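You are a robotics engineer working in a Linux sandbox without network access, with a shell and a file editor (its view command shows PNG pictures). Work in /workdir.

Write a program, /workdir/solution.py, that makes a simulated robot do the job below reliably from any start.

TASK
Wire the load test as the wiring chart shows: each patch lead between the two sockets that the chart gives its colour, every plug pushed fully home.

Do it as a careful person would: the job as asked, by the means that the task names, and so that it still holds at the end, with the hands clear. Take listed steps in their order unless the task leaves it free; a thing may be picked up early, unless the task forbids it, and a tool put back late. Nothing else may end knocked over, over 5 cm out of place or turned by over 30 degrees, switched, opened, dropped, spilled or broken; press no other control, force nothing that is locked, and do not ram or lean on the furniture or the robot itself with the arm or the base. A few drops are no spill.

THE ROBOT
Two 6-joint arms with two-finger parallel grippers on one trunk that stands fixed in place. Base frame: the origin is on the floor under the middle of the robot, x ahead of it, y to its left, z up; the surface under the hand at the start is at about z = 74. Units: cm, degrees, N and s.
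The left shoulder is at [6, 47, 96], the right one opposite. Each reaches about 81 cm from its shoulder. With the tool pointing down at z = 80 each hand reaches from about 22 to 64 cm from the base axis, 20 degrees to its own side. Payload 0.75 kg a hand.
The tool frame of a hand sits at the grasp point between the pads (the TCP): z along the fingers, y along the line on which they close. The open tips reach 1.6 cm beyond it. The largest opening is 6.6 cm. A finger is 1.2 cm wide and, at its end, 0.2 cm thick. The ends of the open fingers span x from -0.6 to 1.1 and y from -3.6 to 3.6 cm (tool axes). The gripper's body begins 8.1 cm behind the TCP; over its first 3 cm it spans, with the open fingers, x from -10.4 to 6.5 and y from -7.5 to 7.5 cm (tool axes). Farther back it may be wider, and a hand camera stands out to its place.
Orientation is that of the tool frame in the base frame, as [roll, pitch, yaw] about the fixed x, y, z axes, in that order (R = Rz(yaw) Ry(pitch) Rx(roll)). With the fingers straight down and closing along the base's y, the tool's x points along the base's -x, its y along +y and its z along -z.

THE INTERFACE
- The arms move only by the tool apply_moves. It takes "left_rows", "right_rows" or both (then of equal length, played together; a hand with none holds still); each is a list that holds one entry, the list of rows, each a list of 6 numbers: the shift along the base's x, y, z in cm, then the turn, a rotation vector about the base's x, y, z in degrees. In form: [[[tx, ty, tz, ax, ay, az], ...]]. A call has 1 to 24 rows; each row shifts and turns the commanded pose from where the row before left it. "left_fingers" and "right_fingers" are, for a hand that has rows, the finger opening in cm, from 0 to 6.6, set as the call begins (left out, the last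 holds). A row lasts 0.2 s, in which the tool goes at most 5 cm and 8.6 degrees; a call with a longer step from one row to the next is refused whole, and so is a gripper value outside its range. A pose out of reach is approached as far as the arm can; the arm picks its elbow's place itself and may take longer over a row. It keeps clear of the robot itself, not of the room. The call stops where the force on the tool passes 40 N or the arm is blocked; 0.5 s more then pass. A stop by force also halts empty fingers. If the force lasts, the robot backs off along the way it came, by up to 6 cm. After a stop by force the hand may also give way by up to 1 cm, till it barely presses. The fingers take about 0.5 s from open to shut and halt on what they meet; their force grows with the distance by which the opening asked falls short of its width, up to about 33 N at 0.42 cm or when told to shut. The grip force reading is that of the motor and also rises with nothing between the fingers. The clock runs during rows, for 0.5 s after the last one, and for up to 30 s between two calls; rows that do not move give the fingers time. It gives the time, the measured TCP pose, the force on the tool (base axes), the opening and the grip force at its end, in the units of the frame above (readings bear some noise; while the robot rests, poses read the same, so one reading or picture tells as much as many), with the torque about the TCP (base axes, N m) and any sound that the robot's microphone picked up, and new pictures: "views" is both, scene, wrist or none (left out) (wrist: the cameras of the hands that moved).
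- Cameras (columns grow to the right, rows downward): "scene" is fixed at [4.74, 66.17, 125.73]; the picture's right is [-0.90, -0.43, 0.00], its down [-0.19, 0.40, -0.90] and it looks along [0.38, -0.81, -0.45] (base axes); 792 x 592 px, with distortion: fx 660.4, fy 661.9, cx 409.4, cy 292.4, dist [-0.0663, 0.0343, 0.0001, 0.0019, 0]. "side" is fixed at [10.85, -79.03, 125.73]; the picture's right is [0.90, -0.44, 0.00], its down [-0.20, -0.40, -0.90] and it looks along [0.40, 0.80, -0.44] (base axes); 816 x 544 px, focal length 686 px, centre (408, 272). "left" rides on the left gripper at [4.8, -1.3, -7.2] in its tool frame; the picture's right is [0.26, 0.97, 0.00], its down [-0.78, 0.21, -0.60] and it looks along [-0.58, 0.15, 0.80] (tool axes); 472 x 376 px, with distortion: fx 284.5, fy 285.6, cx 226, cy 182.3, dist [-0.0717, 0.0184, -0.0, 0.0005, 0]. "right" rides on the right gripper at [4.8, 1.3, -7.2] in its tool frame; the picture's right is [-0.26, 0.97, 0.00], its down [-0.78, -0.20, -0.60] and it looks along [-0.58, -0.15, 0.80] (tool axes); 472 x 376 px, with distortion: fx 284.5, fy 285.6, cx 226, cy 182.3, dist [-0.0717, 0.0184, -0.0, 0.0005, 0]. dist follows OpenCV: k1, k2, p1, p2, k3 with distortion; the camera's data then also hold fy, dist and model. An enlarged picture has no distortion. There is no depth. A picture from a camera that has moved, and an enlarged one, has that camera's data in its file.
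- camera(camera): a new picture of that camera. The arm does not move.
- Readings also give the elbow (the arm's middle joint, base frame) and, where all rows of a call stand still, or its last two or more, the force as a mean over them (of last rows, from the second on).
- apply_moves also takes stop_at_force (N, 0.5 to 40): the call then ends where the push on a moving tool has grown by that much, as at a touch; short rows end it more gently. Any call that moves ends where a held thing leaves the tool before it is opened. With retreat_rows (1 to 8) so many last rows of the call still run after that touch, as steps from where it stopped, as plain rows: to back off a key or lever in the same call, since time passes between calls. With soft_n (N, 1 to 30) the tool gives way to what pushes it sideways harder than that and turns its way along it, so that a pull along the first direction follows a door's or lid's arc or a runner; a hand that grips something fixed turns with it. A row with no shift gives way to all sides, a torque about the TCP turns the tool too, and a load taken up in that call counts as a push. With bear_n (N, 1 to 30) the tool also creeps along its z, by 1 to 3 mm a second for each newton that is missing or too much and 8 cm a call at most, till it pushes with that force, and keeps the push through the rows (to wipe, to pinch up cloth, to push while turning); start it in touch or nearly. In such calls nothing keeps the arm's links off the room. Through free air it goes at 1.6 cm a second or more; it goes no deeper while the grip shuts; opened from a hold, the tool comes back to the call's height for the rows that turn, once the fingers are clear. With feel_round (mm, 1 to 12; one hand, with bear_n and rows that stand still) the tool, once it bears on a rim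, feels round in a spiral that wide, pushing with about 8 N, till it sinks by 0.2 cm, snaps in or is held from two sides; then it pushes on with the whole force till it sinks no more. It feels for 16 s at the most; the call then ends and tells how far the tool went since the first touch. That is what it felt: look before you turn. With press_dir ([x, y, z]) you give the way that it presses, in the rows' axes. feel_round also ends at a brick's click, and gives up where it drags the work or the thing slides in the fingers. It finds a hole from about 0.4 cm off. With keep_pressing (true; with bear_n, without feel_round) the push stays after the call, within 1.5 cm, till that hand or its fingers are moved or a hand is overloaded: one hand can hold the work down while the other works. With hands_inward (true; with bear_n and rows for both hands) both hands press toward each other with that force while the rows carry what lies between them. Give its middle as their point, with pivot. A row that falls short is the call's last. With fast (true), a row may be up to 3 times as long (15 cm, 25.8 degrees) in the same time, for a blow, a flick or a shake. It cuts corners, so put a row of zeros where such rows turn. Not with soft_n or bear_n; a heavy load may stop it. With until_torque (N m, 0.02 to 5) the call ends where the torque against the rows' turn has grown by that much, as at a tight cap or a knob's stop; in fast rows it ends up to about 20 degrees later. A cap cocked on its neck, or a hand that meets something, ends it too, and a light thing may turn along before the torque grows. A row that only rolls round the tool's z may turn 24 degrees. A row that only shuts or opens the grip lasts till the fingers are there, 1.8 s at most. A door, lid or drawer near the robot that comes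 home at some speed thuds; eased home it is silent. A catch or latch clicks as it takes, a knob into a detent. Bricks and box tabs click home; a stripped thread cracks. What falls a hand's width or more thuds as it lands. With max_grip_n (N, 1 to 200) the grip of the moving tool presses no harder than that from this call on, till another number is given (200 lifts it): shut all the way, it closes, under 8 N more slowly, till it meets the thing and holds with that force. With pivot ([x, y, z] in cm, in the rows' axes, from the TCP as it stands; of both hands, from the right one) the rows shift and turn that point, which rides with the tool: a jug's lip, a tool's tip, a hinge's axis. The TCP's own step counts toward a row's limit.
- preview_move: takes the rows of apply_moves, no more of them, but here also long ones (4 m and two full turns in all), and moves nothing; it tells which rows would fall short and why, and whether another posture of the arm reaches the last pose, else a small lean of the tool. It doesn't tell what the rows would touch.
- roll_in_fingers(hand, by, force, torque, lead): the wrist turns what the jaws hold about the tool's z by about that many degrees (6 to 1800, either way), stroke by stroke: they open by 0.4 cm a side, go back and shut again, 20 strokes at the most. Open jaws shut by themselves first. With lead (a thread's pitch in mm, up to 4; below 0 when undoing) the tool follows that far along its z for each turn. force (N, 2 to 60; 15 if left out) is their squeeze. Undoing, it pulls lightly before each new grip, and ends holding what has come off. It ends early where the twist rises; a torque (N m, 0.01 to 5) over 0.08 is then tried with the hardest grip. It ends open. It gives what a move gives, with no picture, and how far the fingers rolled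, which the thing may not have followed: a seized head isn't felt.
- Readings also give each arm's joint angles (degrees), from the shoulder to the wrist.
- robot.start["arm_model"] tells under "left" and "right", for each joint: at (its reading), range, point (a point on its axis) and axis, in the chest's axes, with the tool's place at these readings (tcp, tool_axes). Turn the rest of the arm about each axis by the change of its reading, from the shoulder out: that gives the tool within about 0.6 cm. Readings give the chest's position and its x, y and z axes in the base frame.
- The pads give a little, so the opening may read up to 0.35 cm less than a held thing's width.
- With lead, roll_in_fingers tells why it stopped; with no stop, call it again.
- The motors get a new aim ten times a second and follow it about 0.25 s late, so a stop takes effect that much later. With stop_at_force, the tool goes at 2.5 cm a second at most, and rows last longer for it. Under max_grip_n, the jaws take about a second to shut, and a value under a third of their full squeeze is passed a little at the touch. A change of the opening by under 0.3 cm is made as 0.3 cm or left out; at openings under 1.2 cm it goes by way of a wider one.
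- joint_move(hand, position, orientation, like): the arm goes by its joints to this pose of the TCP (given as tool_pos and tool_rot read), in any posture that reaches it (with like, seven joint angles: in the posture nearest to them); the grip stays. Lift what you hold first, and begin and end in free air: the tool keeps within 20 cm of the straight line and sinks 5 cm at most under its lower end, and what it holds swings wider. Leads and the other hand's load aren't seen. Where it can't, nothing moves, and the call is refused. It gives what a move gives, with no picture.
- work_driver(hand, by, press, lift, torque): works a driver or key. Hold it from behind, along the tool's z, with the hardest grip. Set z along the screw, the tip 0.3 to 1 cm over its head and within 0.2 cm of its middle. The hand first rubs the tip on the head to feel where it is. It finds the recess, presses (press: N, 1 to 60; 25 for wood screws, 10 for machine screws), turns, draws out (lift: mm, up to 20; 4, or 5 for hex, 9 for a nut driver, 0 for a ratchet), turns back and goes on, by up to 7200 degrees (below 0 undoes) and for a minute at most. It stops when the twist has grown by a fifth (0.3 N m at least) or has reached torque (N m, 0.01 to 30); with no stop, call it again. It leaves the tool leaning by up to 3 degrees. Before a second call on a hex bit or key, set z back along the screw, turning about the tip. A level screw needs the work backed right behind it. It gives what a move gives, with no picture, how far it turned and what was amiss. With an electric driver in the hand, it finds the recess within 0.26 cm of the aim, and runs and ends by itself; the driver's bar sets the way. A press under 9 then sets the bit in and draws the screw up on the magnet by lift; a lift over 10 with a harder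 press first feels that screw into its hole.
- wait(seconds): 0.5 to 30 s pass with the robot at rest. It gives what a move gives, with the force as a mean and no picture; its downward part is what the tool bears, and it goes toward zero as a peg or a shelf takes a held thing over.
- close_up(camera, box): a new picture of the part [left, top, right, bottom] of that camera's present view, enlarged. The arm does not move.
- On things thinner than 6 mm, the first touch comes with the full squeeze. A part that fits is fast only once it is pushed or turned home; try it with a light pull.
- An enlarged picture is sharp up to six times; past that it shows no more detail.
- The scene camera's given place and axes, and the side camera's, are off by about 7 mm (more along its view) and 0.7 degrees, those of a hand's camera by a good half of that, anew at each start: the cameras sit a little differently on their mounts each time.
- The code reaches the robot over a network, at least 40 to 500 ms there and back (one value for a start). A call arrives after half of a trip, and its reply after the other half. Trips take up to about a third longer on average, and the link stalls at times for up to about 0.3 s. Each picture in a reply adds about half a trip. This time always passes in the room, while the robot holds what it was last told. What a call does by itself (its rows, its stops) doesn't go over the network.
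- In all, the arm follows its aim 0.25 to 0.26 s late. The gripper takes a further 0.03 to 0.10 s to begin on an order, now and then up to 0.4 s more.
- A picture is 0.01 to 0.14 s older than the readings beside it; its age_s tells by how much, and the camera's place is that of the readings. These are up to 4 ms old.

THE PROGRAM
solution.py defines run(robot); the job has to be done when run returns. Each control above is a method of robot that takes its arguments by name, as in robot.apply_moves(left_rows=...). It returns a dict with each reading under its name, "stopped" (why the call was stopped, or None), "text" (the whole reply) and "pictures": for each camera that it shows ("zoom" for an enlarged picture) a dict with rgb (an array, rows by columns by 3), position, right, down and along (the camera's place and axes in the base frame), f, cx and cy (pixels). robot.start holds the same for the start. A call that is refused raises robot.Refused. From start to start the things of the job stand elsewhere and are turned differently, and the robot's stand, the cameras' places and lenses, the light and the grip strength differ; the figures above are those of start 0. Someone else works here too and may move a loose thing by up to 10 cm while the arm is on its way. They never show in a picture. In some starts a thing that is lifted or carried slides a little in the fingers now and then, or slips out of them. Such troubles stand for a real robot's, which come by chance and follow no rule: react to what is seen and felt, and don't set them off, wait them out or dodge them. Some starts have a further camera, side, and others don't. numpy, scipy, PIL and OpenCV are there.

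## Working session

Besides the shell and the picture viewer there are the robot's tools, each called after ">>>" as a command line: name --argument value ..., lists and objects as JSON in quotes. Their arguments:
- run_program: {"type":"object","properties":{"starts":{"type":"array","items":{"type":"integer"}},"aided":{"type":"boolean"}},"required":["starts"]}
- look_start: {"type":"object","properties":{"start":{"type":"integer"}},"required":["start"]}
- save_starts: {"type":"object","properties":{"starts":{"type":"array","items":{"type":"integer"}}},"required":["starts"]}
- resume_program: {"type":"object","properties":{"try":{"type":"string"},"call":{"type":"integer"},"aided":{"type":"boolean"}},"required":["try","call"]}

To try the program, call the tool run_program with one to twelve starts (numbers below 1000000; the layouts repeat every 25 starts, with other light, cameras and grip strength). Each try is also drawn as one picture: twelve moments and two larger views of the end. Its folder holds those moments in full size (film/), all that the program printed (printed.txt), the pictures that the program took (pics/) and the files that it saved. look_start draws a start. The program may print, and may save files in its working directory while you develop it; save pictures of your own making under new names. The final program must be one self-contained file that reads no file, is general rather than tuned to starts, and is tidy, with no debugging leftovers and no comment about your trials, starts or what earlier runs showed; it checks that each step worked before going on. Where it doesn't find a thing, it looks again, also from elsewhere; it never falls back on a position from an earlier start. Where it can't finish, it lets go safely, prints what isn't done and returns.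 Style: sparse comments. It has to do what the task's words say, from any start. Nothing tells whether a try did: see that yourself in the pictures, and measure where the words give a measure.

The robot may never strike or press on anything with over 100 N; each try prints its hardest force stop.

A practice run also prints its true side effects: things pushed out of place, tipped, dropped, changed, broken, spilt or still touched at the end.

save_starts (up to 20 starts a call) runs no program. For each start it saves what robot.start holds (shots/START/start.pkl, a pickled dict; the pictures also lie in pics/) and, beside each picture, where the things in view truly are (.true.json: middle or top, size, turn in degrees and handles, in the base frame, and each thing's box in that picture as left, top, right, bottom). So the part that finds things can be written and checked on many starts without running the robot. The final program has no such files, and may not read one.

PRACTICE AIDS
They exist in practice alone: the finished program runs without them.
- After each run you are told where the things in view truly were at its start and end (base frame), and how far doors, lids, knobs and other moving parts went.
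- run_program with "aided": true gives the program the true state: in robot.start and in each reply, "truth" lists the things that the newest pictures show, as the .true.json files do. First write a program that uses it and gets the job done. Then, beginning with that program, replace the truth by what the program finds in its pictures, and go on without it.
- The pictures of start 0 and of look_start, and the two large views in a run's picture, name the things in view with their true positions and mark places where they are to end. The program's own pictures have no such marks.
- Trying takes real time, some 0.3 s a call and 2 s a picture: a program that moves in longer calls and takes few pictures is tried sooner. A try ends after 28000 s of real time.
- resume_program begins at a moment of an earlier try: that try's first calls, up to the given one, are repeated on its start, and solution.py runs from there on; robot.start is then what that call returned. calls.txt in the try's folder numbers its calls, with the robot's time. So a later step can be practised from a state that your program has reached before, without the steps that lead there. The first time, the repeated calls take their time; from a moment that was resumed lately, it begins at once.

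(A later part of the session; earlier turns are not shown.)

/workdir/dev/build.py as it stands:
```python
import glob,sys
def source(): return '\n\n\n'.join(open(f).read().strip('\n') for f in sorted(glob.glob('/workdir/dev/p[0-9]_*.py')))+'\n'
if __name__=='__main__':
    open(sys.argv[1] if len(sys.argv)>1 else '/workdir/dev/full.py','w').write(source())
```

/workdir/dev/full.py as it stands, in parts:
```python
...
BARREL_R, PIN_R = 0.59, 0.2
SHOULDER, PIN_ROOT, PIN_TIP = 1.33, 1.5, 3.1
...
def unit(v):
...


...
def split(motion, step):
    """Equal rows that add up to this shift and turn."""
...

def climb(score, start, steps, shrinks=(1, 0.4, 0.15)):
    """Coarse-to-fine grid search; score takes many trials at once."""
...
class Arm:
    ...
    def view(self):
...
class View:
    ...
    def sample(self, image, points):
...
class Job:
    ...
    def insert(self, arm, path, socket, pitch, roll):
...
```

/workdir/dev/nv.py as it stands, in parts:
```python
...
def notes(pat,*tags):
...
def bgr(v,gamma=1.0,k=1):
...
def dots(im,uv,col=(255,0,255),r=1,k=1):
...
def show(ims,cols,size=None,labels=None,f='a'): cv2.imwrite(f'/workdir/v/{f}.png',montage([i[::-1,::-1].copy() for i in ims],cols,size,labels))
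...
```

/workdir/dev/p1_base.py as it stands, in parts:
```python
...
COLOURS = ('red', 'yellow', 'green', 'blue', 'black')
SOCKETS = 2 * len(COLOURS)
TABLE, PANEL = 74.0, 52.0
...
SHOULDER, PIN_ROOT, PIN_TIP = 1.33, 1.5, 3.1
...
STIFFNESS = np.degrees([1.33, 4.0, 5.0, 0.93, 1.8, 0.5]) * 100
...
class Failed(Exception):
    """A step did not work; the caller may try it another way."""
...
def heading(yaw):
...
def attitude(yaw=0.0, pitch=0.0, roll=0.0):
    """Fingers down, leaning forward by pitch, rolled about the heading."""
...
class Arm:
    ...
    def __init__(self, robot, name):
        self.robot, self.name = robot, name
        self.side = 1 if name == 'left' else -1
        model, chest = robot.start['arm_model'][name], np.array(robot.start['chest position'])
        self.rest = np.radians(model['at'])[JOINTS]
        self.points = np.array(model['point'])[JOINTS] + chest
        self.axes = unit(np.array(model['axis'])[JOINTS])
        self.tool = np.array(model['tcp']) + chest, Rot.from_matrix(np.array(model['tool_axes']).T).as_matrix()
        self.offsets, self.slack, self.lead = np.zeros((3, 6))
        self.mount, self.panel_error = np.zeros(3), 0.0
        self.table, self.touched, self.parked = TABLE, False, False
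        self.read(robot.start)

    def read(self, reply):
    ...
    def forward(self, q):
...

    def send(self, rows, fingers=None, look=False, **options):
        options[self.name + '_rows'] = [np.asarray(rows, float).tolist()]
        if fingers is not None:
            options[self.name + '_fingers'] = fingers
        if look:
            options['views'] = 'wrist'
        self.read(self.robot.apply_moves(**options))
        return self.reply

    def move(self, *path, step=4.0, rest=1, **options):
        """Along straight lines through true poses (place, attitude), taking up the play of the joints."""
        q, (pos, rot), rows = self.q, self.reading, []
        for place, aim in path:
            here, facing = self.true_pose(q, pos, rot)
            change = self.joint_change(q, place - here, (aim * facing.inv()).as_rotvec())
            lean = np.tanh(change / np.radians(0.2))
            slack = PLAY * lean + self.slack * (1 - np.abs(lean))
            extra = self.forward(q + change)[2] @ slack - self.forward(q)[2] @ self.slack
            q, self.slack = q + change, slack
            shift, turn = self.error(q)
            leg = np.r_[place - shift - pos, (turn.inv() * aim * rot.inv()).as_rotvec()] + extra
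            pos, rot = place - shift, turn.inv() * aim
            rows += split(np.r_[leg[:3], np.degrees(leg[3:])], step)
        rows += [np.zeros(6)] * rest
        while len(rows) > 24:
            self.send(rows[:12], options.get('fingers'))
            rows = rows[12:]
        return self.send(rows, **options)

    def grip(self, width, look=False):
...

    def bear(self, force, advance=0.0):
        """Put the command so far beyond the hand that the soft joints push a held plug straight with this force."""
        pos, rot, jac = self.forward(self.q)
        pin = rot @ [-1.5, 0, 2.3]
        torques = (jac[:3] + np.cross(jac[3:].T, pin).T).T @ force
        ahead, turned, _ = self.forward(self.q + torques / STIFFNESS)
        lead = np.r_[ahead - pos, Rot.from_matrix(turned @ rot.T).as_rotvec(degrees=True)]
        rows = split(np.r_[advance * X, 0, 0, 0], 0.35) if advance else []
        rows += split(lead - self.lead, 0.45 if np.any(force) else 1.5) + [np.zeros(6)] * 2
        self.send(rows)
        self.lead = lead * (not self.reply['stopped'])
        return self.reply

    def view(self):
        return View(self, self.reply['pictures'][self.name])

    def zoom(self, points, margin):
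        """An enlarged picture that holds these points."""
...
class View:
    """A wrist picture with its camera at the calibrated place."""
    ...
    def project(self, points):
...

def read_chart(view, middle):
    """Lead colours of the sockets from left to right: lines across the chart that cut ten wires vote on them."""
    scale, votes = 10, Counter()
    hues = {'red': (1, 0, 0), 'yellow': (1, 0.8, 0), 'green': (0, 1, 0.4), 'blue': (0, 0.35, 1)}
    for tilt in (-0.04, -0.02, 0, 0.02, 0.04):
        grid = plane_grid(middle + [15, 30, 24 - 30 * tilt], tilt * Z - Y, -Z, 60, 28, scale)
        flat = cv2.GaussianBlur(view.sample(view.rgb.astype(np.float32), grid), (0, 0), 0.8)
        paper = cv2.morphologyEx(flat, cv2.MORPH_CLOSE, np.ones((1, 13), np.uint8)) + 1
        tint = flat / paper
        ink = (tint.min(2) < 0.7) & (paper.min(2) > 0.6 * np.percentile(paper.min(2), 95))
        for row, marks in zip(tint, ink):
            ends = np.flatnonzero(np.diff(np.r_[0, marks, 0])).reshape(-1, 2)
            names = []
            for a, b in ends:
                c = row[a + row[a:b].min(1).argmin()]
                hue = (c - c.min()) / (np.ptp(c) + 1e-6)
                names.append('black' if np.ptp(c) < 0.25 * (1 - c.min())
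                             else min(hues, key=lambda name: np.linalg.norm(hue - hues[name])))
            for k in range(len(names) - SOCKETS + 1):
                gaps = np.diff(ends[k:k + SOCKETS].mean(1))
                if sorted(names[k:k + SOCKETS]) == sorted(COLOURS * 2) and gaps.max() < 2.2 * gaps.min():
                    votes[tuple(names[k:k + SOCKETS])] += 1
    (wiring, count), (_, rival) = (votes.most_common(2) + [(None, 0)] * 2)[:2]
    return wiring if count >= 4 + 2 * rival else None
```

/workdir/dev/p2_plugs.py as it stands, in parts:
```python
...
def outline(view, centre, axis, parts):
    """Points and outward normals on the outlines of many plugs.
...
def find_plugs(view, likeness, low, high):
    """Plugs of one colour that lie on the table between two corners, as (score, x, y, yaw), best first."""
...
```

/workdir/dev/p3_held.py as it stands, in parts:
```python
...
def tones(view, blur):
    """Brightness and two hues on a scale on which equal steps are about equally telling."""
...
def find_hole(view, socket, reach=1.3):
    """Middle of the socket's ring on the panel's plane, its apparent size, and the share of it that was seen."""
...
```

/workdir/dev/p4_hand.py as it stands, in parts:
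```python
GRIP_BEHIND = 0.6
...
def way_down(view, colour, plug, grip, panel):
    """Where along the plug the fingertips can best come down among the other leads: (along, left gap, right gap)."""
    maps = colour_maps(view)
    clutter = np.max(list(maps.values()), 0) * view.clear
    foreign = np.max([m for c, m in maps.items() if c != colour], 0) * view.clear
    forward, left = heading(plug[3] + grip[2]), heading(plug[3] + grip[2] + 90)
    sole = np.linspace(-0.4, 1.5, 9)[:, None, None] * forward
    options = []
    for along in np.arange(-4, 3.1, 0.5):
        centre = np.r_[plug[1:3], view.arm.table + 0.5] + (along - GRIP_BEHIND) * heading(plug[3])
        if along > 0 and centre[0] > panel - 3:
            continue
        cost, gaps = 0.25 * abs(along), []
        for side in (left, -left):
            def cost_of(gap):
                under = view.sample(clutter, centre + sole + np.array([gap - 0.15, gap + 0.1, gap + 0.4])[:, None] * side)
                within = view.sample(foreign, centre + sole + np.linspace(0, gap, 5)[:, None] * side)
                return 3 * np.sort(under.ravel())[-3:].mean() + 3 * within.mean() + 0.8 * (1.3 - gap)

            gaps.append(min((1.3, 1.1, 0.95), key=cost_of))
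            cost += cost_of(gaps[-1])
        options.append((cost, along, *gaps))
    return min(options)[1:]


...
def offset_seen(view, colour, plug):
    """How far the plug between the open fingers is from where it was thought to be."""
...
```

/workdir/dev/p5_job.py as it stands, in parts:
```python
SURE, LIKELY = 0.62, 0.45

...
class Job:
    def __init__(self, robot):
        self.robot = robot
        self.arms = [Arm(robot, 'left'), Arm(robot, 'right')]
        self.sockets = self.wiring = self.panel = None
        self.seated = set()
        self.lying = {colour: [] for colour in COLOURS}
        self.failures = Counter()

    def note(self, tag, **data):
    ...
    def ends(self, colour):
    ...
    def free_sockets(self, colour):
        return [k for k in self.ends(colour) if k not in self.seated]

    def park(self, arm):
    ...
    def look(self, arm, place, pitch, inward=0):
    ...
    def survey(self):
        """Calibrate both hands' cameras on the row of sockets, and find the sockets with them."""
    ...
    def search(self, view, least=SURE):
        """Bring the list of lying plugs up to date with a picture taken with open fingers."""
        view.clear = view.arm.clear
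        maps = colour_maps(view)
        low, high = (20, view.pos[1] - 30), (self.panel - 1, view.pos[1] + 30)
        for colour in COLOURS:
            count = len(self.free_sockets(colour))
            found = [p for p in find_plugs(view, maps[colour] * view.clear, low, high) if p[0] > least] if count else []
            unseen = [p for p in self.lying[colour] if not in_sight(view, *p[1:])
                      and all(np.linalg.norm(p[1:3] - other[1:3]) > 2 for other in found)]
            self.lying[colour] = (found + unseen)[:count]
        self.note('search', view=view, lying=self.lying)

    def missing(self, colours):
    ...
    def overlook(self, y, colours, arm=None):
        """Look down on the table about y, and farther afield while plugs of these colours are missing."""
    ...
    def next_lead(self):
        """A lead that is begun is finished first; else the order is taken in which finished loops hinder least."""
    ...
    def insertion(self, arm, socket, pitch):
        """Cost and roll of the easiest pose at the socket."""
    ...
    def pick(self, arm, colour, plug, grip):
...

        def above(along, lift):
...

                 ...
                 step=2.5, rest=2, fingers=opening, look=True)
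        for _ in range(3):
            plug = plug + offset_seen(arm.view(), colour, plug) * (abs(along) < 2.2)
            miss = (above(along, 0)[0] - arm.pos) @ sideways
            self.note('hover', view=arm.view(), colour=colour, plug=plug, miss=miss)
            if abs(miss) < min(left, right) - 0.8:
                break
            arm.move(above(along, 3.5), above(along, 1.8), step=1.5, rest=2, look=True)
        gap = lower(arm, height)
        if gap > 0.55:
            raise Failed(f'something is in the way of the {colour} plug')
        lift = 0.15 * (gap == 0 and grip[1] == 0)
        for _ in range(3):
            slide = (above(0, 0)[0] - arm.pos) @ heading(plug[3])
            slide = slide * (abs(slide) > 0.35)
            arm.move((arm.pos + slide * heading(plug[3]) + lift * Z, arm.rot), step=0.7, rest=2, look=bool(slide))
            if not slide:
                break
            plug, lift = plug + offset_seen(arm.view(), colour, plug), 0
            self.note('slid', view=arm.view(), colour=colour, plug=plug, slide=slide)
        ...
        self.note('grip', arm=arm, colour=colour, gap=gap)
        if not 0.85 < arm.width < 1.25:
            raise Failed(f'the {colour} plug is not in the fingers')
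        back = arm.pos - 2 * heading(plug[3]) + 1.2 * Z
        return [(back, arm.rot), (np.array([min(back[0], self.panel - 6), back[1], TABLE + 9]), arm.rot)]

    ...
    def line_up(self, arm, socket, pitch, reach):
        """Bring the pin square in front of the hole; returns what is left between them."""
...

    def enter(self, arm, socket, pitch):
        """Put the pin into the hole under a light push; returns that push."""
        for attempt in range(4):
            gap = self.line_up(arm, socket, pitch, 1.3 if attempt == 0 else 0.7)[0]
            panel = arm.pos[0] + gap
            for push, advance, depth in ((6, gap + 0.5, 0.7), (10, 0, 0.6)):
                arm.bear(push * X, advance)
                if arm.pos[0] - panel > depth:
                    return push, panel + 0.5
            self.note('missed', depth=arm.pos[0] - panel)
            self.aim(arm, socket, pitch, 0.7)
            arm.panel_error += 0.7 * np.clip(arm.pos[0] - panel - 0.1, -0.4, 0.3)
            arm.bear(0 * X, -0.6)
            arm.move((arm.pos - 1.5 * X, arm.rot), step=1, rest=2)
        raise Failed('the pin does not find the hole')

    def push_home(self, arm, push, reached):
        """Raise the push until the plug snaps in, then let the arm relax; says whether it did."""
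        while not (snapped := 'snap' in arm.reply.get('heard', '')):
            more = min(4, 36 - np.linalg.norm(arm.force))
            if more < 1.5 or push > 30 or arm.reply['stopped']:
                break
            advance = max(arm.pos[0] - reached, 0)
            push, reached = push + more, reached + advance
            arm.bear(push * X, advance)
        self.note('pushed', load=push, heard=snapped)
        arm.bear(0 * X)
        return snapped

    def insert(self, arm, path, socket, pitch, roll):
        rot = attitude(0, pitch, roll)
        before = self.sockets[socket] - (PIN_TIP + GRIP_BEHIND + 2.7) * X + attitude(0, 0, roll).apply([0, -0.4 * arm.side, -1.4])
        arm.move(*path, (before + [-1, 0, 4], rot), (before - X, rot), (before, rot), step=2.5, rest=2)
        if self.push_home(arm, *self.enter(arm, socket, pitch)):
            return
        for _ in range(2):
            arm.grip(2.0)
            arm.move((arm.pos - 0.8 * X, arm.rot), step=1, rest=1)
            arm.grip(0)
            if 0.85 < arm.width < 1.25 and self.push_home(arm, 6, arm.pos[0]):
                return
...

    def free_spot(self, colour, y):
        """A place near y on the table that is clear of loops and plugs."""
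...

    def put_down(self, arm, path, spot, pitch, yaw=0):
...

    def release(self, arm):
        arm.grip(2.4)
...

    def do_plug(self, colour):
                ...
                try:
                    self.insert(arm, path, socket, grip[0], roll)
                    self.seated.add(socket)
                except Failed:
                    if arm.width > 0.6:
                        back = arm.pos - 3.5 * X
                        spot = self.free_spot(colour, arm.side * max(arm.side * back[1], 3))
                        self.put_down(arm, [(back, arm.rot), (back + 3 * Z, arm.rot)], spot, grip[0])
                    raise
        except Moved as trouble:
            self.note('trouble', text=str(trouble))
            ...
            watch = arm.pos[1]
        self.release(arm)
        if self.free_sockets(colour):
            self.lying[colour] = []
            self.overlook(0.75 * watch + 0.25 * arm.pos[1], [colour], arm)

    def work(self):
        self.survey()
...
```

```bash
cd /workdir; cat >> dev/p3_held.py <<'E'


SEATED_OUTLINE = np.array(
    [(a, BARREL_R, angle) for a in np.linspace(-1.1, 1.1, 5) for angle in (0, 180)]
    + [(SHOULDER, BARREL_R, angle) for angle in range(30, 151, 15)]
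    + [(a, r, angle) for a, r in ((-1.5, 0.49), (-2.4, 0.26)) for angle in (-15, -30, 195, 210)]
    + [(a, 0.4 + 0.155 * (a + 1.5), angle) for a in (-1.95, -2.15, -2.35) for angle in (0, 180)])


def find_seated(view, socket):
    """The hole, how far a plug in it stands out from home, and how clearly a plug is there."""
    hole, image = find_hole(view, socket, 0.7)[0], tones(view, 1.5)

    def score(trials, shrink):
        axis = unit(np.c_[np.ones(len(trials)), np.tan(np.radians(trials[:, 1:3]))])
        centre = hole + trials[:, 3:] * Y - (PIN_ROOT + trials[:, :1]) * axis
        points, normals = outline(view, centre, axis, SEATED_OUTLINE)
        probe = normals * (0.04 + 0.04 * shrink)
        step = np.linalg.norm(view.sample(image, points + probe) - view.sample(image, points - probe), axis=2)
        return (step / (step + 0.15)).mean(1) - 0.01 * ((trials[:, 1:] / [4, 4, 0.06]) ** 2).sum(1)

    trials = np.array(list(product(np.arange(-0.3, 1.5, 0.08), range(-8, 9, 2), range(-2, 11, 3), [0])))
    best, value = climb(score, trials[score(trials, 1).argmax()], [0.05, 1, 1.5, 0.03], (1, 0.4))
    return hole, best[0], value
E
python3 dev/build.py
cat > /tmp/st.py <<'E'
import os; os.environ['OMP_NUM_THREADS']='1'; os.environ['OPENBLAS_NUM_THREADS']='1'
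import sys; sys.path.insert(0,'/workdir/dev')
from nv import *
cv2.setNumThreads(1)
from collections import defaultdict
SY=np.array([21.2,16.8,9.7,5.3,-1.4,-5.8,-10.2,-14.6,-21.0,-25.4]); W='red yellow red black yellow black blue green green blue'.split()
D=defaultdict(list)
for n in notes('016*','examine')[::2]:
    v=n['view']; v.clear=v.arm.clear.astype(np.float32); sh=5*round((n['sockets'][:,1]-SY).mean()/5)
    for k,s in enumerate(n['sockets']):
        if abs(s[1]-v.pos[1])>9 or v.sample(v.clear,np.array([[s+[a,b,c] for a in (0,-2,-4.5) for b in (-1,1) for c in (0,1)]])).min()<.9: continue
        T=[t for t in n['truth'] if 'patch plug' in t['name'] and np.linalg.norm(np.array(t['centre'])-[50.5,SY[k]+sh,78])<1.3]
        hole,gap,val=find_seated(v,s)
        key='empty' if not T else ('home' if T[0]['centre'][0]>50.85 else 'out')+('K' if W[k]=='black' else '')
        D[key].append((gap-(50.9-T[0]['centre'][0] if T else 0),val))
for k in D:
    A=np.array(D[k]); print(k,len(A),'gap err',np.percentile(A[:,0],[0,5,25,50,75,95,100]),'val',np.percentile(A[:,1],[0,5,25,50,75,95,100]))
E
time python3 /tmp/st.py
```

```text
empty 57 gap err [-0.44 -0.44 -0.44 -0.44 -0.44  1.6   1.6 ] val [0.24 0.26 0.28 0.3  0.34 0.37 0.41]
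home 25 gap err [-0.04 -0.03  0.12  0.2   0.26  0.42  0.5 ] val [0.65 0.66 0.73 0.75 0.77 0.8  0.83]
out 19 gap err [-0.09  0.02  0.07  0.15  0.25  0.36  0.37] val [0.7  0.72 0.73 0.74 0.76 0.77 0.8 ]
outK 3 gap err [-0.02 -0.01  0.01  0.04  0.05  0.06  0.06] val [0.52 0.53 0.58 0.63 0.63 0.63 0.63]
homeK 1 gap err [0.16 0.16 0.16 0.16 0.16 0.16 0.16] val [0.47 0.47 0.47 0.47 0.47 0.47 0.47]
real	0m43.265s
user	0m18.405s
sys	0m24.059s
```

```bash
cd /workdir; cat > /tmp/al.py <<'E'
import sys; sys.path.insert(0,'/workdir/dev')
from nv import *
from collections import defaultdict
SY=np.array([21.2,16.8,9.7,5.3,-1.4,-5.8,-10.2,-14.6,-21.0,-25.4]); D=defaultdict(list)
for n in notes(sys.argv[1],'aim'):
    if n['miss'][0]>1.3 or n['miss'][0]<.4 or n['seen']<.6 or n['share']<.4: continue
    hole=np.array([51.6,SY[n['socket']]+5*round((n['sockets'][:,1]-SY).mean()/5),78])
    t=min((t for t in n['truth'] if 'plug' in t['name']),key=lambda t:np.linalg.norm(np.array(t['centre'])-hole+[3,0,0]))
    tip=np.array(t['centre'])+2.3*np.array([1,np.radians(n['axis'][0]),np.radians(n['axis'][1])])
    e=(hole-tip)-n['miss']; a=n['view'].arm; e[1]*=a.side
    D[n['run'][9:],a.name[0]].append(np.r_[e,n['size'],n['sockets'][n['socket'],0]+a.panel_error,a.panel_error])
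for k in sorted(D): A=np.array(D[k]); print(k,len(A),'true-est',A[:,:3].mean(0),'sd',A[:,:3].std(0),'size %.3f'%A[:,3].mean(),A[:,4:].mean(0))
A=np.vstack(list(D.values())); print(A.mean(0),A.std(0)); print(np.corrcoef(A[:,:4].T)); print('z on x',np.polyfit(A[:,0],A[:,2],1),'y on x',np.polyfit(A[:,0],A[:,1],1),'x on size',np.polyfit(A[:,3]-1,A[:,0],1))
E
python3 /tmp/al.py '016*'
```

```text
('1', 'l') 4 true-est [ 0.13  0.02 -0.02] sd [0.03 0.02 0.04] size 1.013 [52.2  0. ]
('1', 'r') 16 true-est [ 0.13 -0.01 -0.02] sd [0.09 0.02 0.06] size 1.025 [52.11  0.12]
('2', 'l') 3 true-est [ 0.21  0.03 -0.07] sd [0.07 0.04 0.03] size 1.003 [52.28  0.  ]
('2', 'r') 7 true-est [ 0.11  0.01 -0.01] sd [0.06 0.03 0.05] size 1.032 [52.32  0.1 ]
('3', 'l') 10 true-est [ 0.1   0.06 -0.03] sd [0.03 0.04 0.04] size 1.012 [52.07  0.01]
('3', 'r') 3 true-est [ 0.06 -0.05  0.  ] sd [0.03 0.03 0.03] size 1.024 [51.7  0. ]
('4', 'l') 4 true-est [ 0.14  0.01 -0.03] sd [0.05 0.02 0.05] size 1.011 [52.06  0.  ]
('4', 'r') 11 true-est [ 0.13 -0.   -0.03] sd [0.05 0.03 0.04] size 1.019 [52.04  0.08]
('5', 'l') 10 true-est [ 0.19  0.07 -0.07] sd [0.07 0.03 0.04] size 1.013 [52.29  0.  ]
('5', 'r') 10 true-est [ 0.49  0.01 -0.21] sd [0.04 0.03 0.06] size 0.995 [51.94  0.  ]
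('7', 'l') 6 true-est [ 0.11 -0.02 -0.02] sd [0.1  0.03 0.06] size 1.011 [51.7  0. ]
('7', 'r') 11 true-est [ 0.27  0.03 -0.12] sd [0.06 0.04 0.05] size 1.020 [51.98  0.  ]
[ 0.18  0.02 -0.06  1.02 52.07  0.04] [0.13 0.04 0.08 0.01 0.19 0.06]
[[ 1.    0.14 -0.86 -0.6 ]
 [ 0.14  1.   -0.18 -0.23]
 [-0.86 -0.18  1.    0.52]
 [-0.6  -0.23  0.52  1.  ]]
z on x [-0.52  0.04] y on x [0.05 0.01] x on size [-6.89  0.29]
```

```bash
cd /workdir; python3 - <<'E'
s=open('dev/p1_base.py').read()
a=s.index("    def send(self, rows"); b=s.index("    def move(self")
s=s[:a]+'''    def send(self, rows, fingers=None, look=False, **options):
        rows = np.asarray(rows, float).tolist()
        if fingers is not None:
            options[self.name + '_fingers'] = fingers
        while rows:
            count = len(rows) if len(rows) <= 24 else 12
            options[self.name + '_rows'], rows = [rows[:count]], rows[count:]
            self.read(self.robot.apply_moves(views='wrist' if look and not rows else 'none', **options))
            self.snapped |= 'snap' in self.reply.get('heard', '')
            if self.reply['stopped']:
                break
        return not self.reply['stopped']

'''+s[b:]
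s=s.replace('''        rows += [np.zeros(6)] * rest
        while len(rows) > 24:
            self.send(rows[:12], options.get('fingers'))
            rows = rows[12:]
        return self.send(rows, **options)
''','''        return self.send(rows + [np.zeros(6)] * rest, **options)
''')
a=s.index("    def bear(self"); b=s.index("    def view(self)")
s=s[:a]+'''    def holds(self):
        return 0.85 < self.width < 1.25

    def bear(self, *forces, advance=0.0):
        """Lead the hand so far that the soft joints push a held plug with these forces in turn."""
        pos, rot, jac = self.forward(self.q)
        lever = jac[:3] + np.cross(jac[3:].T, rot @ [-1.5, 0, 2.3]).T
        rows = split(np.r_[advance * X, 0, 0, 0], 0.35) if advance else []
        for force in forces:
            ahead, turned, _ = self.forward(self.q + lever.T @ force / STIFFNESS)
            lead = np.r_[ahead - pos, Rot.from_matrix(turned @ rot.T).as_rotvec(degrees=True)]
            rows += split(lead - self.lead, 0.45 if np.any(force) else 1.5)
            self.lead = lead
        self.lead = self.lead * self.send(rows + [np.zeros(6)] * 2)

'''+s[b:]
s=s.replace("self.mount, self.panel_error = np.zeros(3), 0.0\n        self.table, self.touched, self.parked = TABLE, False, False",
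"self.mount, self.panel_error, self.table = np.zeros(3), 0.2, TABLE\n        self.touched = self.parked = self.snapped = False")
s=s.replace('''    def view(self):
        return View(self, self.reply['pictures'][self.name])''','''    def view(self):
        pictures = self.reply['pictures'] if self.name in self.reply['pictures'] else self.robot.camera(camera=self.name)['pictures']
        return View(self, pictures[self.name])''')
s=s.replace("\n\n\n\n\ndef read_chart","\n\n\ndef read_chart")
open('dev/p1_base.py','w').write(s)

s=open('dev/p4_hand.py').read()
s=s.replace('''    clutter = np.max(list(maps.values()), 0) * view.clear
    foreign = np.max([m for c, m in maps.items() if c != colour], 0) * view.clear
''','''    ends = np.r_[plug[1:3], view.arm.table + BARREL_R] + np.outer([-1.5, 1.3], heading(plug[3]))
    cv2.line(maps[colour], *view.project(ends).astype(int).tolist(), 0, int(1.6 * view.f[0] / np.linalg.norm(ends[0] - view.pos)))
    clutter = np.max(list(maps.values()), 0) * view.clear
    foreign = np.max([m for c, m in maps.items() if c != colour], 0) * view.clear
''')
open('dev/p4_hand.py','w').write(s)

s=open('dev/p5_job.py').read()
s=s.replace("SURE, LIKELY = 0.62, 0.45","SURE, LIKELY = 0.62, 0.52\nSEATED_DEPTH = 1.68")
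s=s.replace("self.seated = set()","self.seated, self.loose = set(), set()")
s=s.replace("if k not in self.seated]","if k not in self.seated | self.loose]")
s=s.replace('''        low, high = (20, view.pos[1] - 30), (self.panel - 1, view.pos[1] + 30)
''','''        right, left = self.sockets[[-1, 0], 1]
        low, high = (20, right - 14), (self.panel - 0.5, left + 14)
''')
s=s.replace('''            found = [p for p in find_plugs(view, maps[colour] * view.clear, low, high) if p[0] > least] if count else []
''','''            found = find_plugs(view, maps[colour] * view.clear, low, high) if count else []
            found = [p for p in found if p[0] > (least if right - 7 < p[2] < left + 7 else 0.82)]
''')
a=s.index("        lift = 0.15 *"); b=s.index("        back = arm.pos - 2 * heading")
s=s[:a]+'''        for _ in range(3):
            slide = (above(0, 0)[0] - arm.pos) @ heading(plug[3])
            if abs(slide) < 0.45:
                break
            arm.move((arm.pos + (slide - 0.2 * np.sign(slide)) * heading(plug[3]), arm.rot), step=0.7, rest=2, look=True)
            plug = plug + offset_seen(arm.view(), colour, plug)
            self.note('slid', view=arm.view(), colour=colour, plug=plug, slide=slide)
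        for _ in range(2):
            press = 0.3 + np.clip(arm.pos[2] - arm.table - height, 0, 0.6)
            arm.move((arm.pos - press * Z, arm.rot), step=0.3, fingers=opening)
            arm.grip(0)
            self.note('grip', arm=arm, colour=colour, gap=gap, press=press)
            if 0.99 < arm.width < 1.25:
                break
        self.lying[colour] = [p for p in self.lying[colour] if np.linalg.norm(p[1:3] - plug[1:3]) > 2]
        if not arm.holds():
            raise Failed(f'the {colour} plug is not in the fingers')
'''+s[b:]
s=s.replace("        if not 0.85 < arm.width < 1.25:\n            raise Failed('the plug has slipped","        if not arm.holds():\n            raise Failed('the plug has slipped")
a=s.index("    def enter(self"); b=s.index("    def free_spot")
s=s[:a]+'''    def enter(self, arm, socket, pitch):
        """Put the pin into the hole under a light push; returns the hand's x where the pin is at the panel."""
        for attempt in range(4):
            gap = self.line_up(arm, socket, pitch, 1.3 if attempt == 0 else 0.7)[0]
            panel, arm.snapped = arm.pos[0] + gap, False
            for push, advance, depth in ((6, gap + 0.5, 0.7), (10, 0, 0.6)):
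                arm.bear(push * X, advance=advance)
                if arm.pos[0] - panel > depth:
                    return panel
            self.note('missed', depth=arm.pos[0] - panel)
            if arm.pos[0] - panel > 0.3:
                arm.bear(12 * X - 4 * Z, 12 * X + 4 * Z, 12 * X)
                if arm.pos[0] - panel > 0.75:
                    return panel
            arm.panel_error += 0.7 * np.clip(arm.pos[0] - panel - 0.1, -0.4, 0.3)
            arm.bear(0 * X, advance=-0.6)
            arm.move((arm.pos - 1.5 * X, arm.rot), step=1, rest=2)
        raise Failed('the pin does not find the hole')

    def push_home(self, arm, reached):
        """Push harder, at last with a wiggle against jamming, till the plug snaps in; returns the last push."""
        push, limit = 0, reached + 1.7
        for load, side in ((10, 0), (14, 0), (18, 0), (20, 5 * Z), (20, 4 * Y), (24, 8 * Z), (24, 6 * Y)):
            if arm.snapped or arm.reply['stopped'] or np.linalg.norm(arm.force) > 33 or arm.pos[0] > limit:
                break
            advance = max(arm.pos[0] - reached, 0)
            push, reached = load, reached + advance
            arm.bear(*(push * X + way * side for way in ((-1, 1, 0) if np.any(side) else [0])), advance=advance)
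        self.note('pushed', load=push, heard=arm.snapped)
        arm.bear(0 * X)
        return push

    def insert(self, arm, path, socket, pitch, roll):
        rot = attitude(0, pitch, roll)
        before = self.sockets[socket] - (PIN_TIP + GRIP_BEHIND + 2.7) * X + attitude(0, 0, roll).apply([0, -0.4 * arm.side, -1.4])
        arm.move(*path, (before + [-1, 0, 4], rot), (before - X, rot), (before, rot), step=2.5, rest=2)
        panel = self.enter(arm, socket, pitch)
        if self.push_home(arm, panel + 0.5) <= 20 and arm.snapped:
            arm.panel_error += np.clip(arm.pos[0] - panel - SEATED_DEPTH, -0.3, 0.4)
        (self.seated if arm.snapped else self.loose).add(socket)

    def inspect(self, sockets):
        """Look at neighbouring sockets and note which hold a plug, and which of these are home."""
        places = self.sockets[sockets]
        arm = self.arms[int(places[:, 1].mean() < 0)]
        self.look(arm, places.mean(0) + [-11, 0, 9], 20, 8)
        view = arm.zoom(np.vstack([places + Z, places - 4.5 * X]), 25)
        for socket in sockets:
            hole, gap, clear = find_seated(view, self.sockets[socket] + arm.panel_error * X)
            self.note('inspect', view=view, socket=socket, gap=gap, clear=clear)
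            self.seated.discard(socket), self.loose.discard(socket)
            if clear > 0.45:
                (self.seated if gap < 0.4 else self.loose).add(socket)
        return arm, hole - (PIN_ROOT + gap) * X

    def finish(self, socket):
        """Take a fresh, deep hold of a plug that hangs in its socket and push it home."""
        arm, middle = self.inspect([socket])
        if socket not in self.loose:
            return
        _, roll, pitch = min(self.insertion(arm, socket, pitch) + (pitch,) for pitch in (25, 20, 15))
        rot = attitude(0, pitch, roll)
        place, up = middle + attitude(0, 0, roll).apply([0.7, 0, -0.9]), -rot.apply(Z)
        arm.move((place + 5 * up + 2 * Z, rot), (place + 3 * up, rot), (place, rot), step=1.5, rest=2, fingers=2.4)
        arm.grip(0)
        arm.snapped = False
        self.failures[socket] += 1
        if arm.holds():
            self.push_home(arm, arm.pos[0])
        if arm.snapped:
            self.loose.remove(socket)
            self.seated.add(socket)
        elif arm.holds() and self.failures[socket] % 3 == 0:
            self.loose.remove(socket)
            self.withdraw(arm, self.wiring[socket], pitch)
        self.release(arm)

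'''+s[b:]
s=s.replace('''    def release(self, arm):''','''    def withdraw(self, arm, colour, pitch):
        back = arm.pos - 3.5 * X
        spot = self.free_spot(colour, arm.side * max(arm.side * back[1], 3))
        self.put_down(arm, [(back, arm.rot), (back + 3 * Z, arm.rot)], spot, pitch)

    def release(self, arm):''')
a=s.index("                try:\n                    self.insert("); b=s.index("        except Moved as")
s=s[:a]+'''                try:
                    self.insert(arm, path, socket, grip[0], roll)
                except Failed:
                    if arm.width > 0.6:
                        self.withdraw(arm, colour, grip[0])
                    raise
'''+s[b:]
s=s.replace('''        self.release(arm)
        if self.free_sockets(colour):
            self.lying''','''        self.release(arm)
        for _ in range(3):
            if socket in self.loose:
                self.finish(socket)
        if self.free_sockets(colour):
            self.lying''')
a=s.index("    def work(self)")
s=s[:a]+'''    def step(self):
        if self.loose:
            self.finish(min(self.loose, key=self.failures.__getitem__))
            return
        for colour in self.missing(COLOURS)[:1]:
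            if not any(self.lying[c] and len(self.free_sockets(c)) == 1 for c in COLOURS):
                self.overlook(np.mean([p[2] for p in self.lying[colour]] or [self.sockets[self.ends(colour), 1].mean()]), [colour])
        colour = self.next_lead()
        try:
            self.do_plug(colour)
        except Failed as trouble:
            self.note('trouble', text=str(trouble))
            self.failures[colour] += 2
            self.lying[colour] = []

    def work(self):
        self.survey()
        for _ in range(26):
            self.step()
            if len(self.seated) == SOCKETS:
                for first in range(0, SOCKETS, 2):
                    self.inspect([first, first + 1])
            if len(self.seated) == SOCKETS:
                break
        for arm in self.arms:
            self.park(arm)
'''
open('dev/p5_job.py','w').write(s)
E
python3 dev/build.py; cat > /tmp/wd.py <<'E'
import sys; sys.path.insert(0,'/workdir/dev')
from nv import *
N=notes('016*'); o=[]
for i,n in enumerate(N[:-1]):
    if n['tag']=='examine' and N[i+1]['tag']=='way':
        w=[m for m in N[:i] if m['tag']=='wire'][-1]; v=n['view']; v.clear=v.arm.clear.astype(np.float32)
        if n['found'][0][0]<.7: continue
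        r=way_down(v,n['colour'],n['found'][0],w['grip'],n['sockets'][:,0].mean())
        old=(N[i+1]['along'],N[i+1]['left'],N[i+1]['right'])
        if abs(r[0])>.6 or abs(old[0])>.6: o.append((n,r,old))
print(len(o),sum(abs(r[0])>.6 for n,r,old in o),sum(abs(old[0])>.6 for n,r,old in o))
ims=[];L=[]
for n,r,old in o[:24]:
    v=n['view']; p=n['found'][0]; im=bgr(v,.8,2)
    c=np.r_[p[1:3],74.5]+(r[0]-.6)*heading(p[3])
    for g,s in ((r[1],1),(r[2],-1)): dots(im,v.project(c+np.linspace(-.4,1.5,9)[:,None]*heading(p[3])+s*(g+.1)*heading(p[3]+90)),k=2)
    uv=(v.project(np.r_[p[1:3],74.6])*2).astype(int); im=cv2.copyMakeBorder(im,160,160,160,160,0)
    ims.append(im[uv[1]:uv[1]+320,uv[0]:uv[0]+320]); L.append(n['id'][3:]+' %.1f was %.1f'%(r[0],old[0]))
show(ims,6,(280,280),L)
E
python3 /tmp/wd.py
```

```text
29 13 28
```

View /workdir/v/a.png

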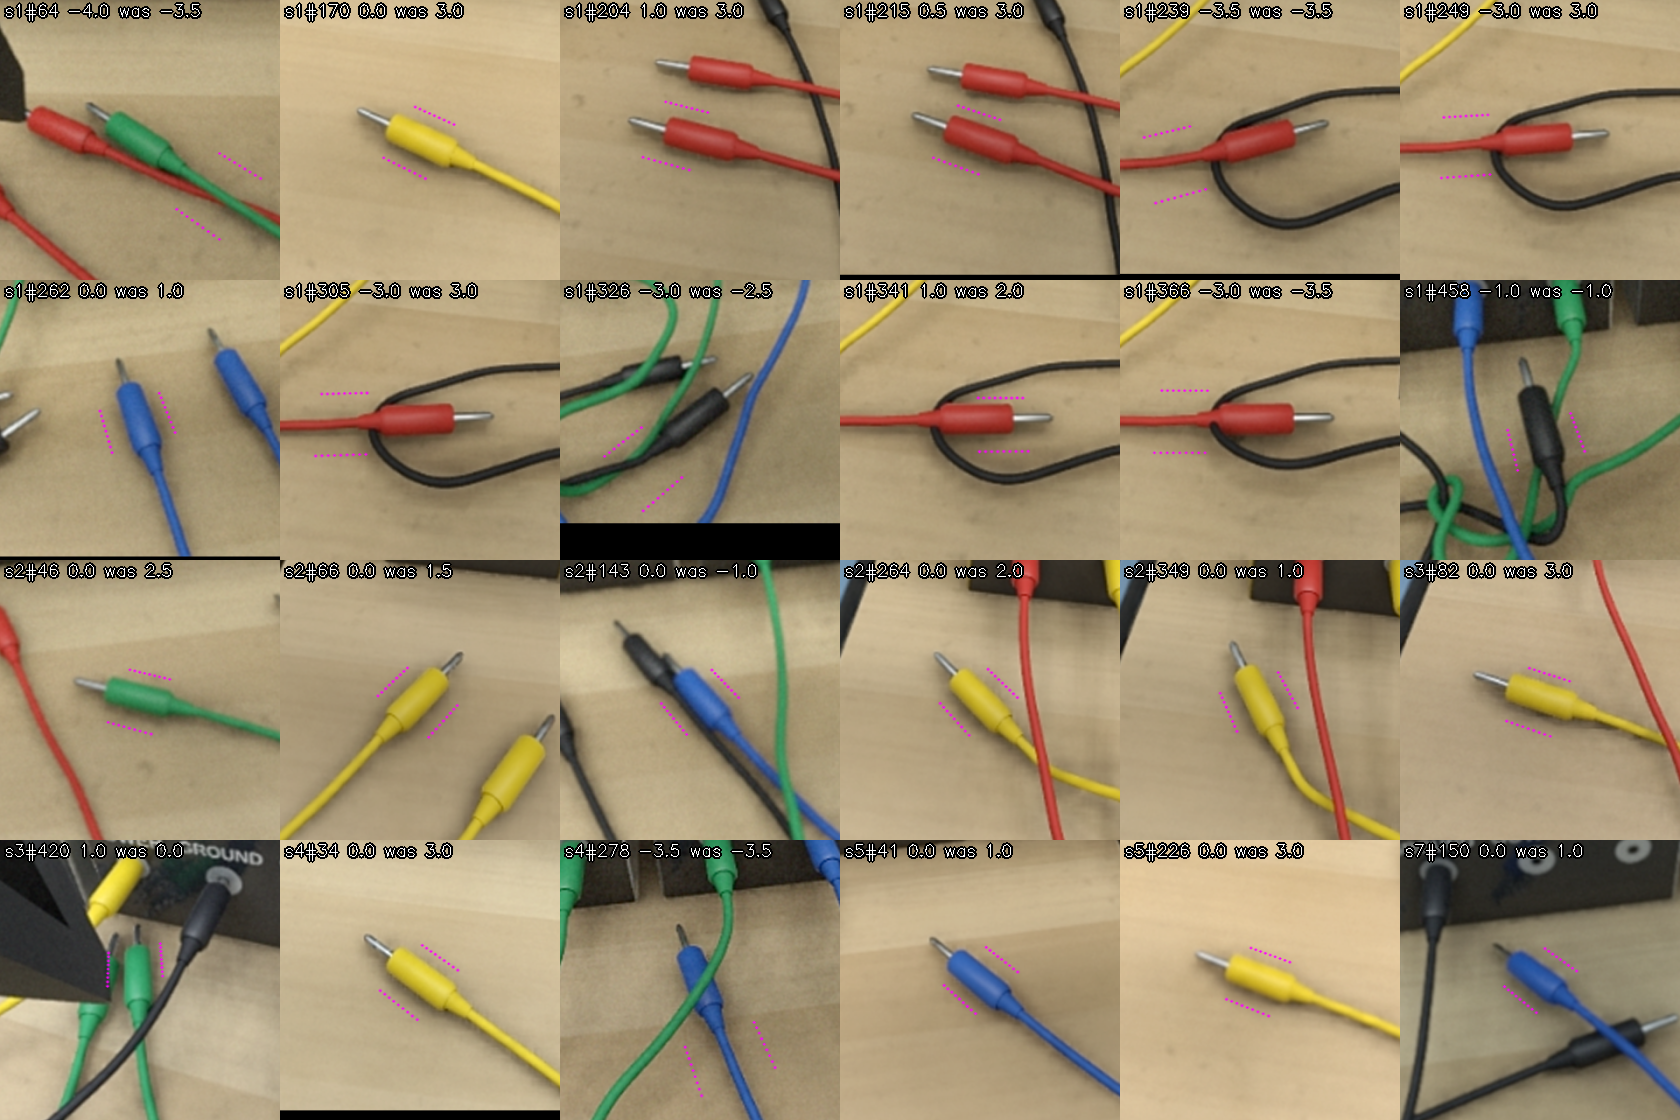

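```bash
cd /workdir; sed -i 's/for _ in range(26):/for _ in range(18):/' dev/p5_job.py; python3 dev/build.py; python3 -c "
import sys; sys.path.insert(0,'dev'); import full"
```

```text
(no output)
```

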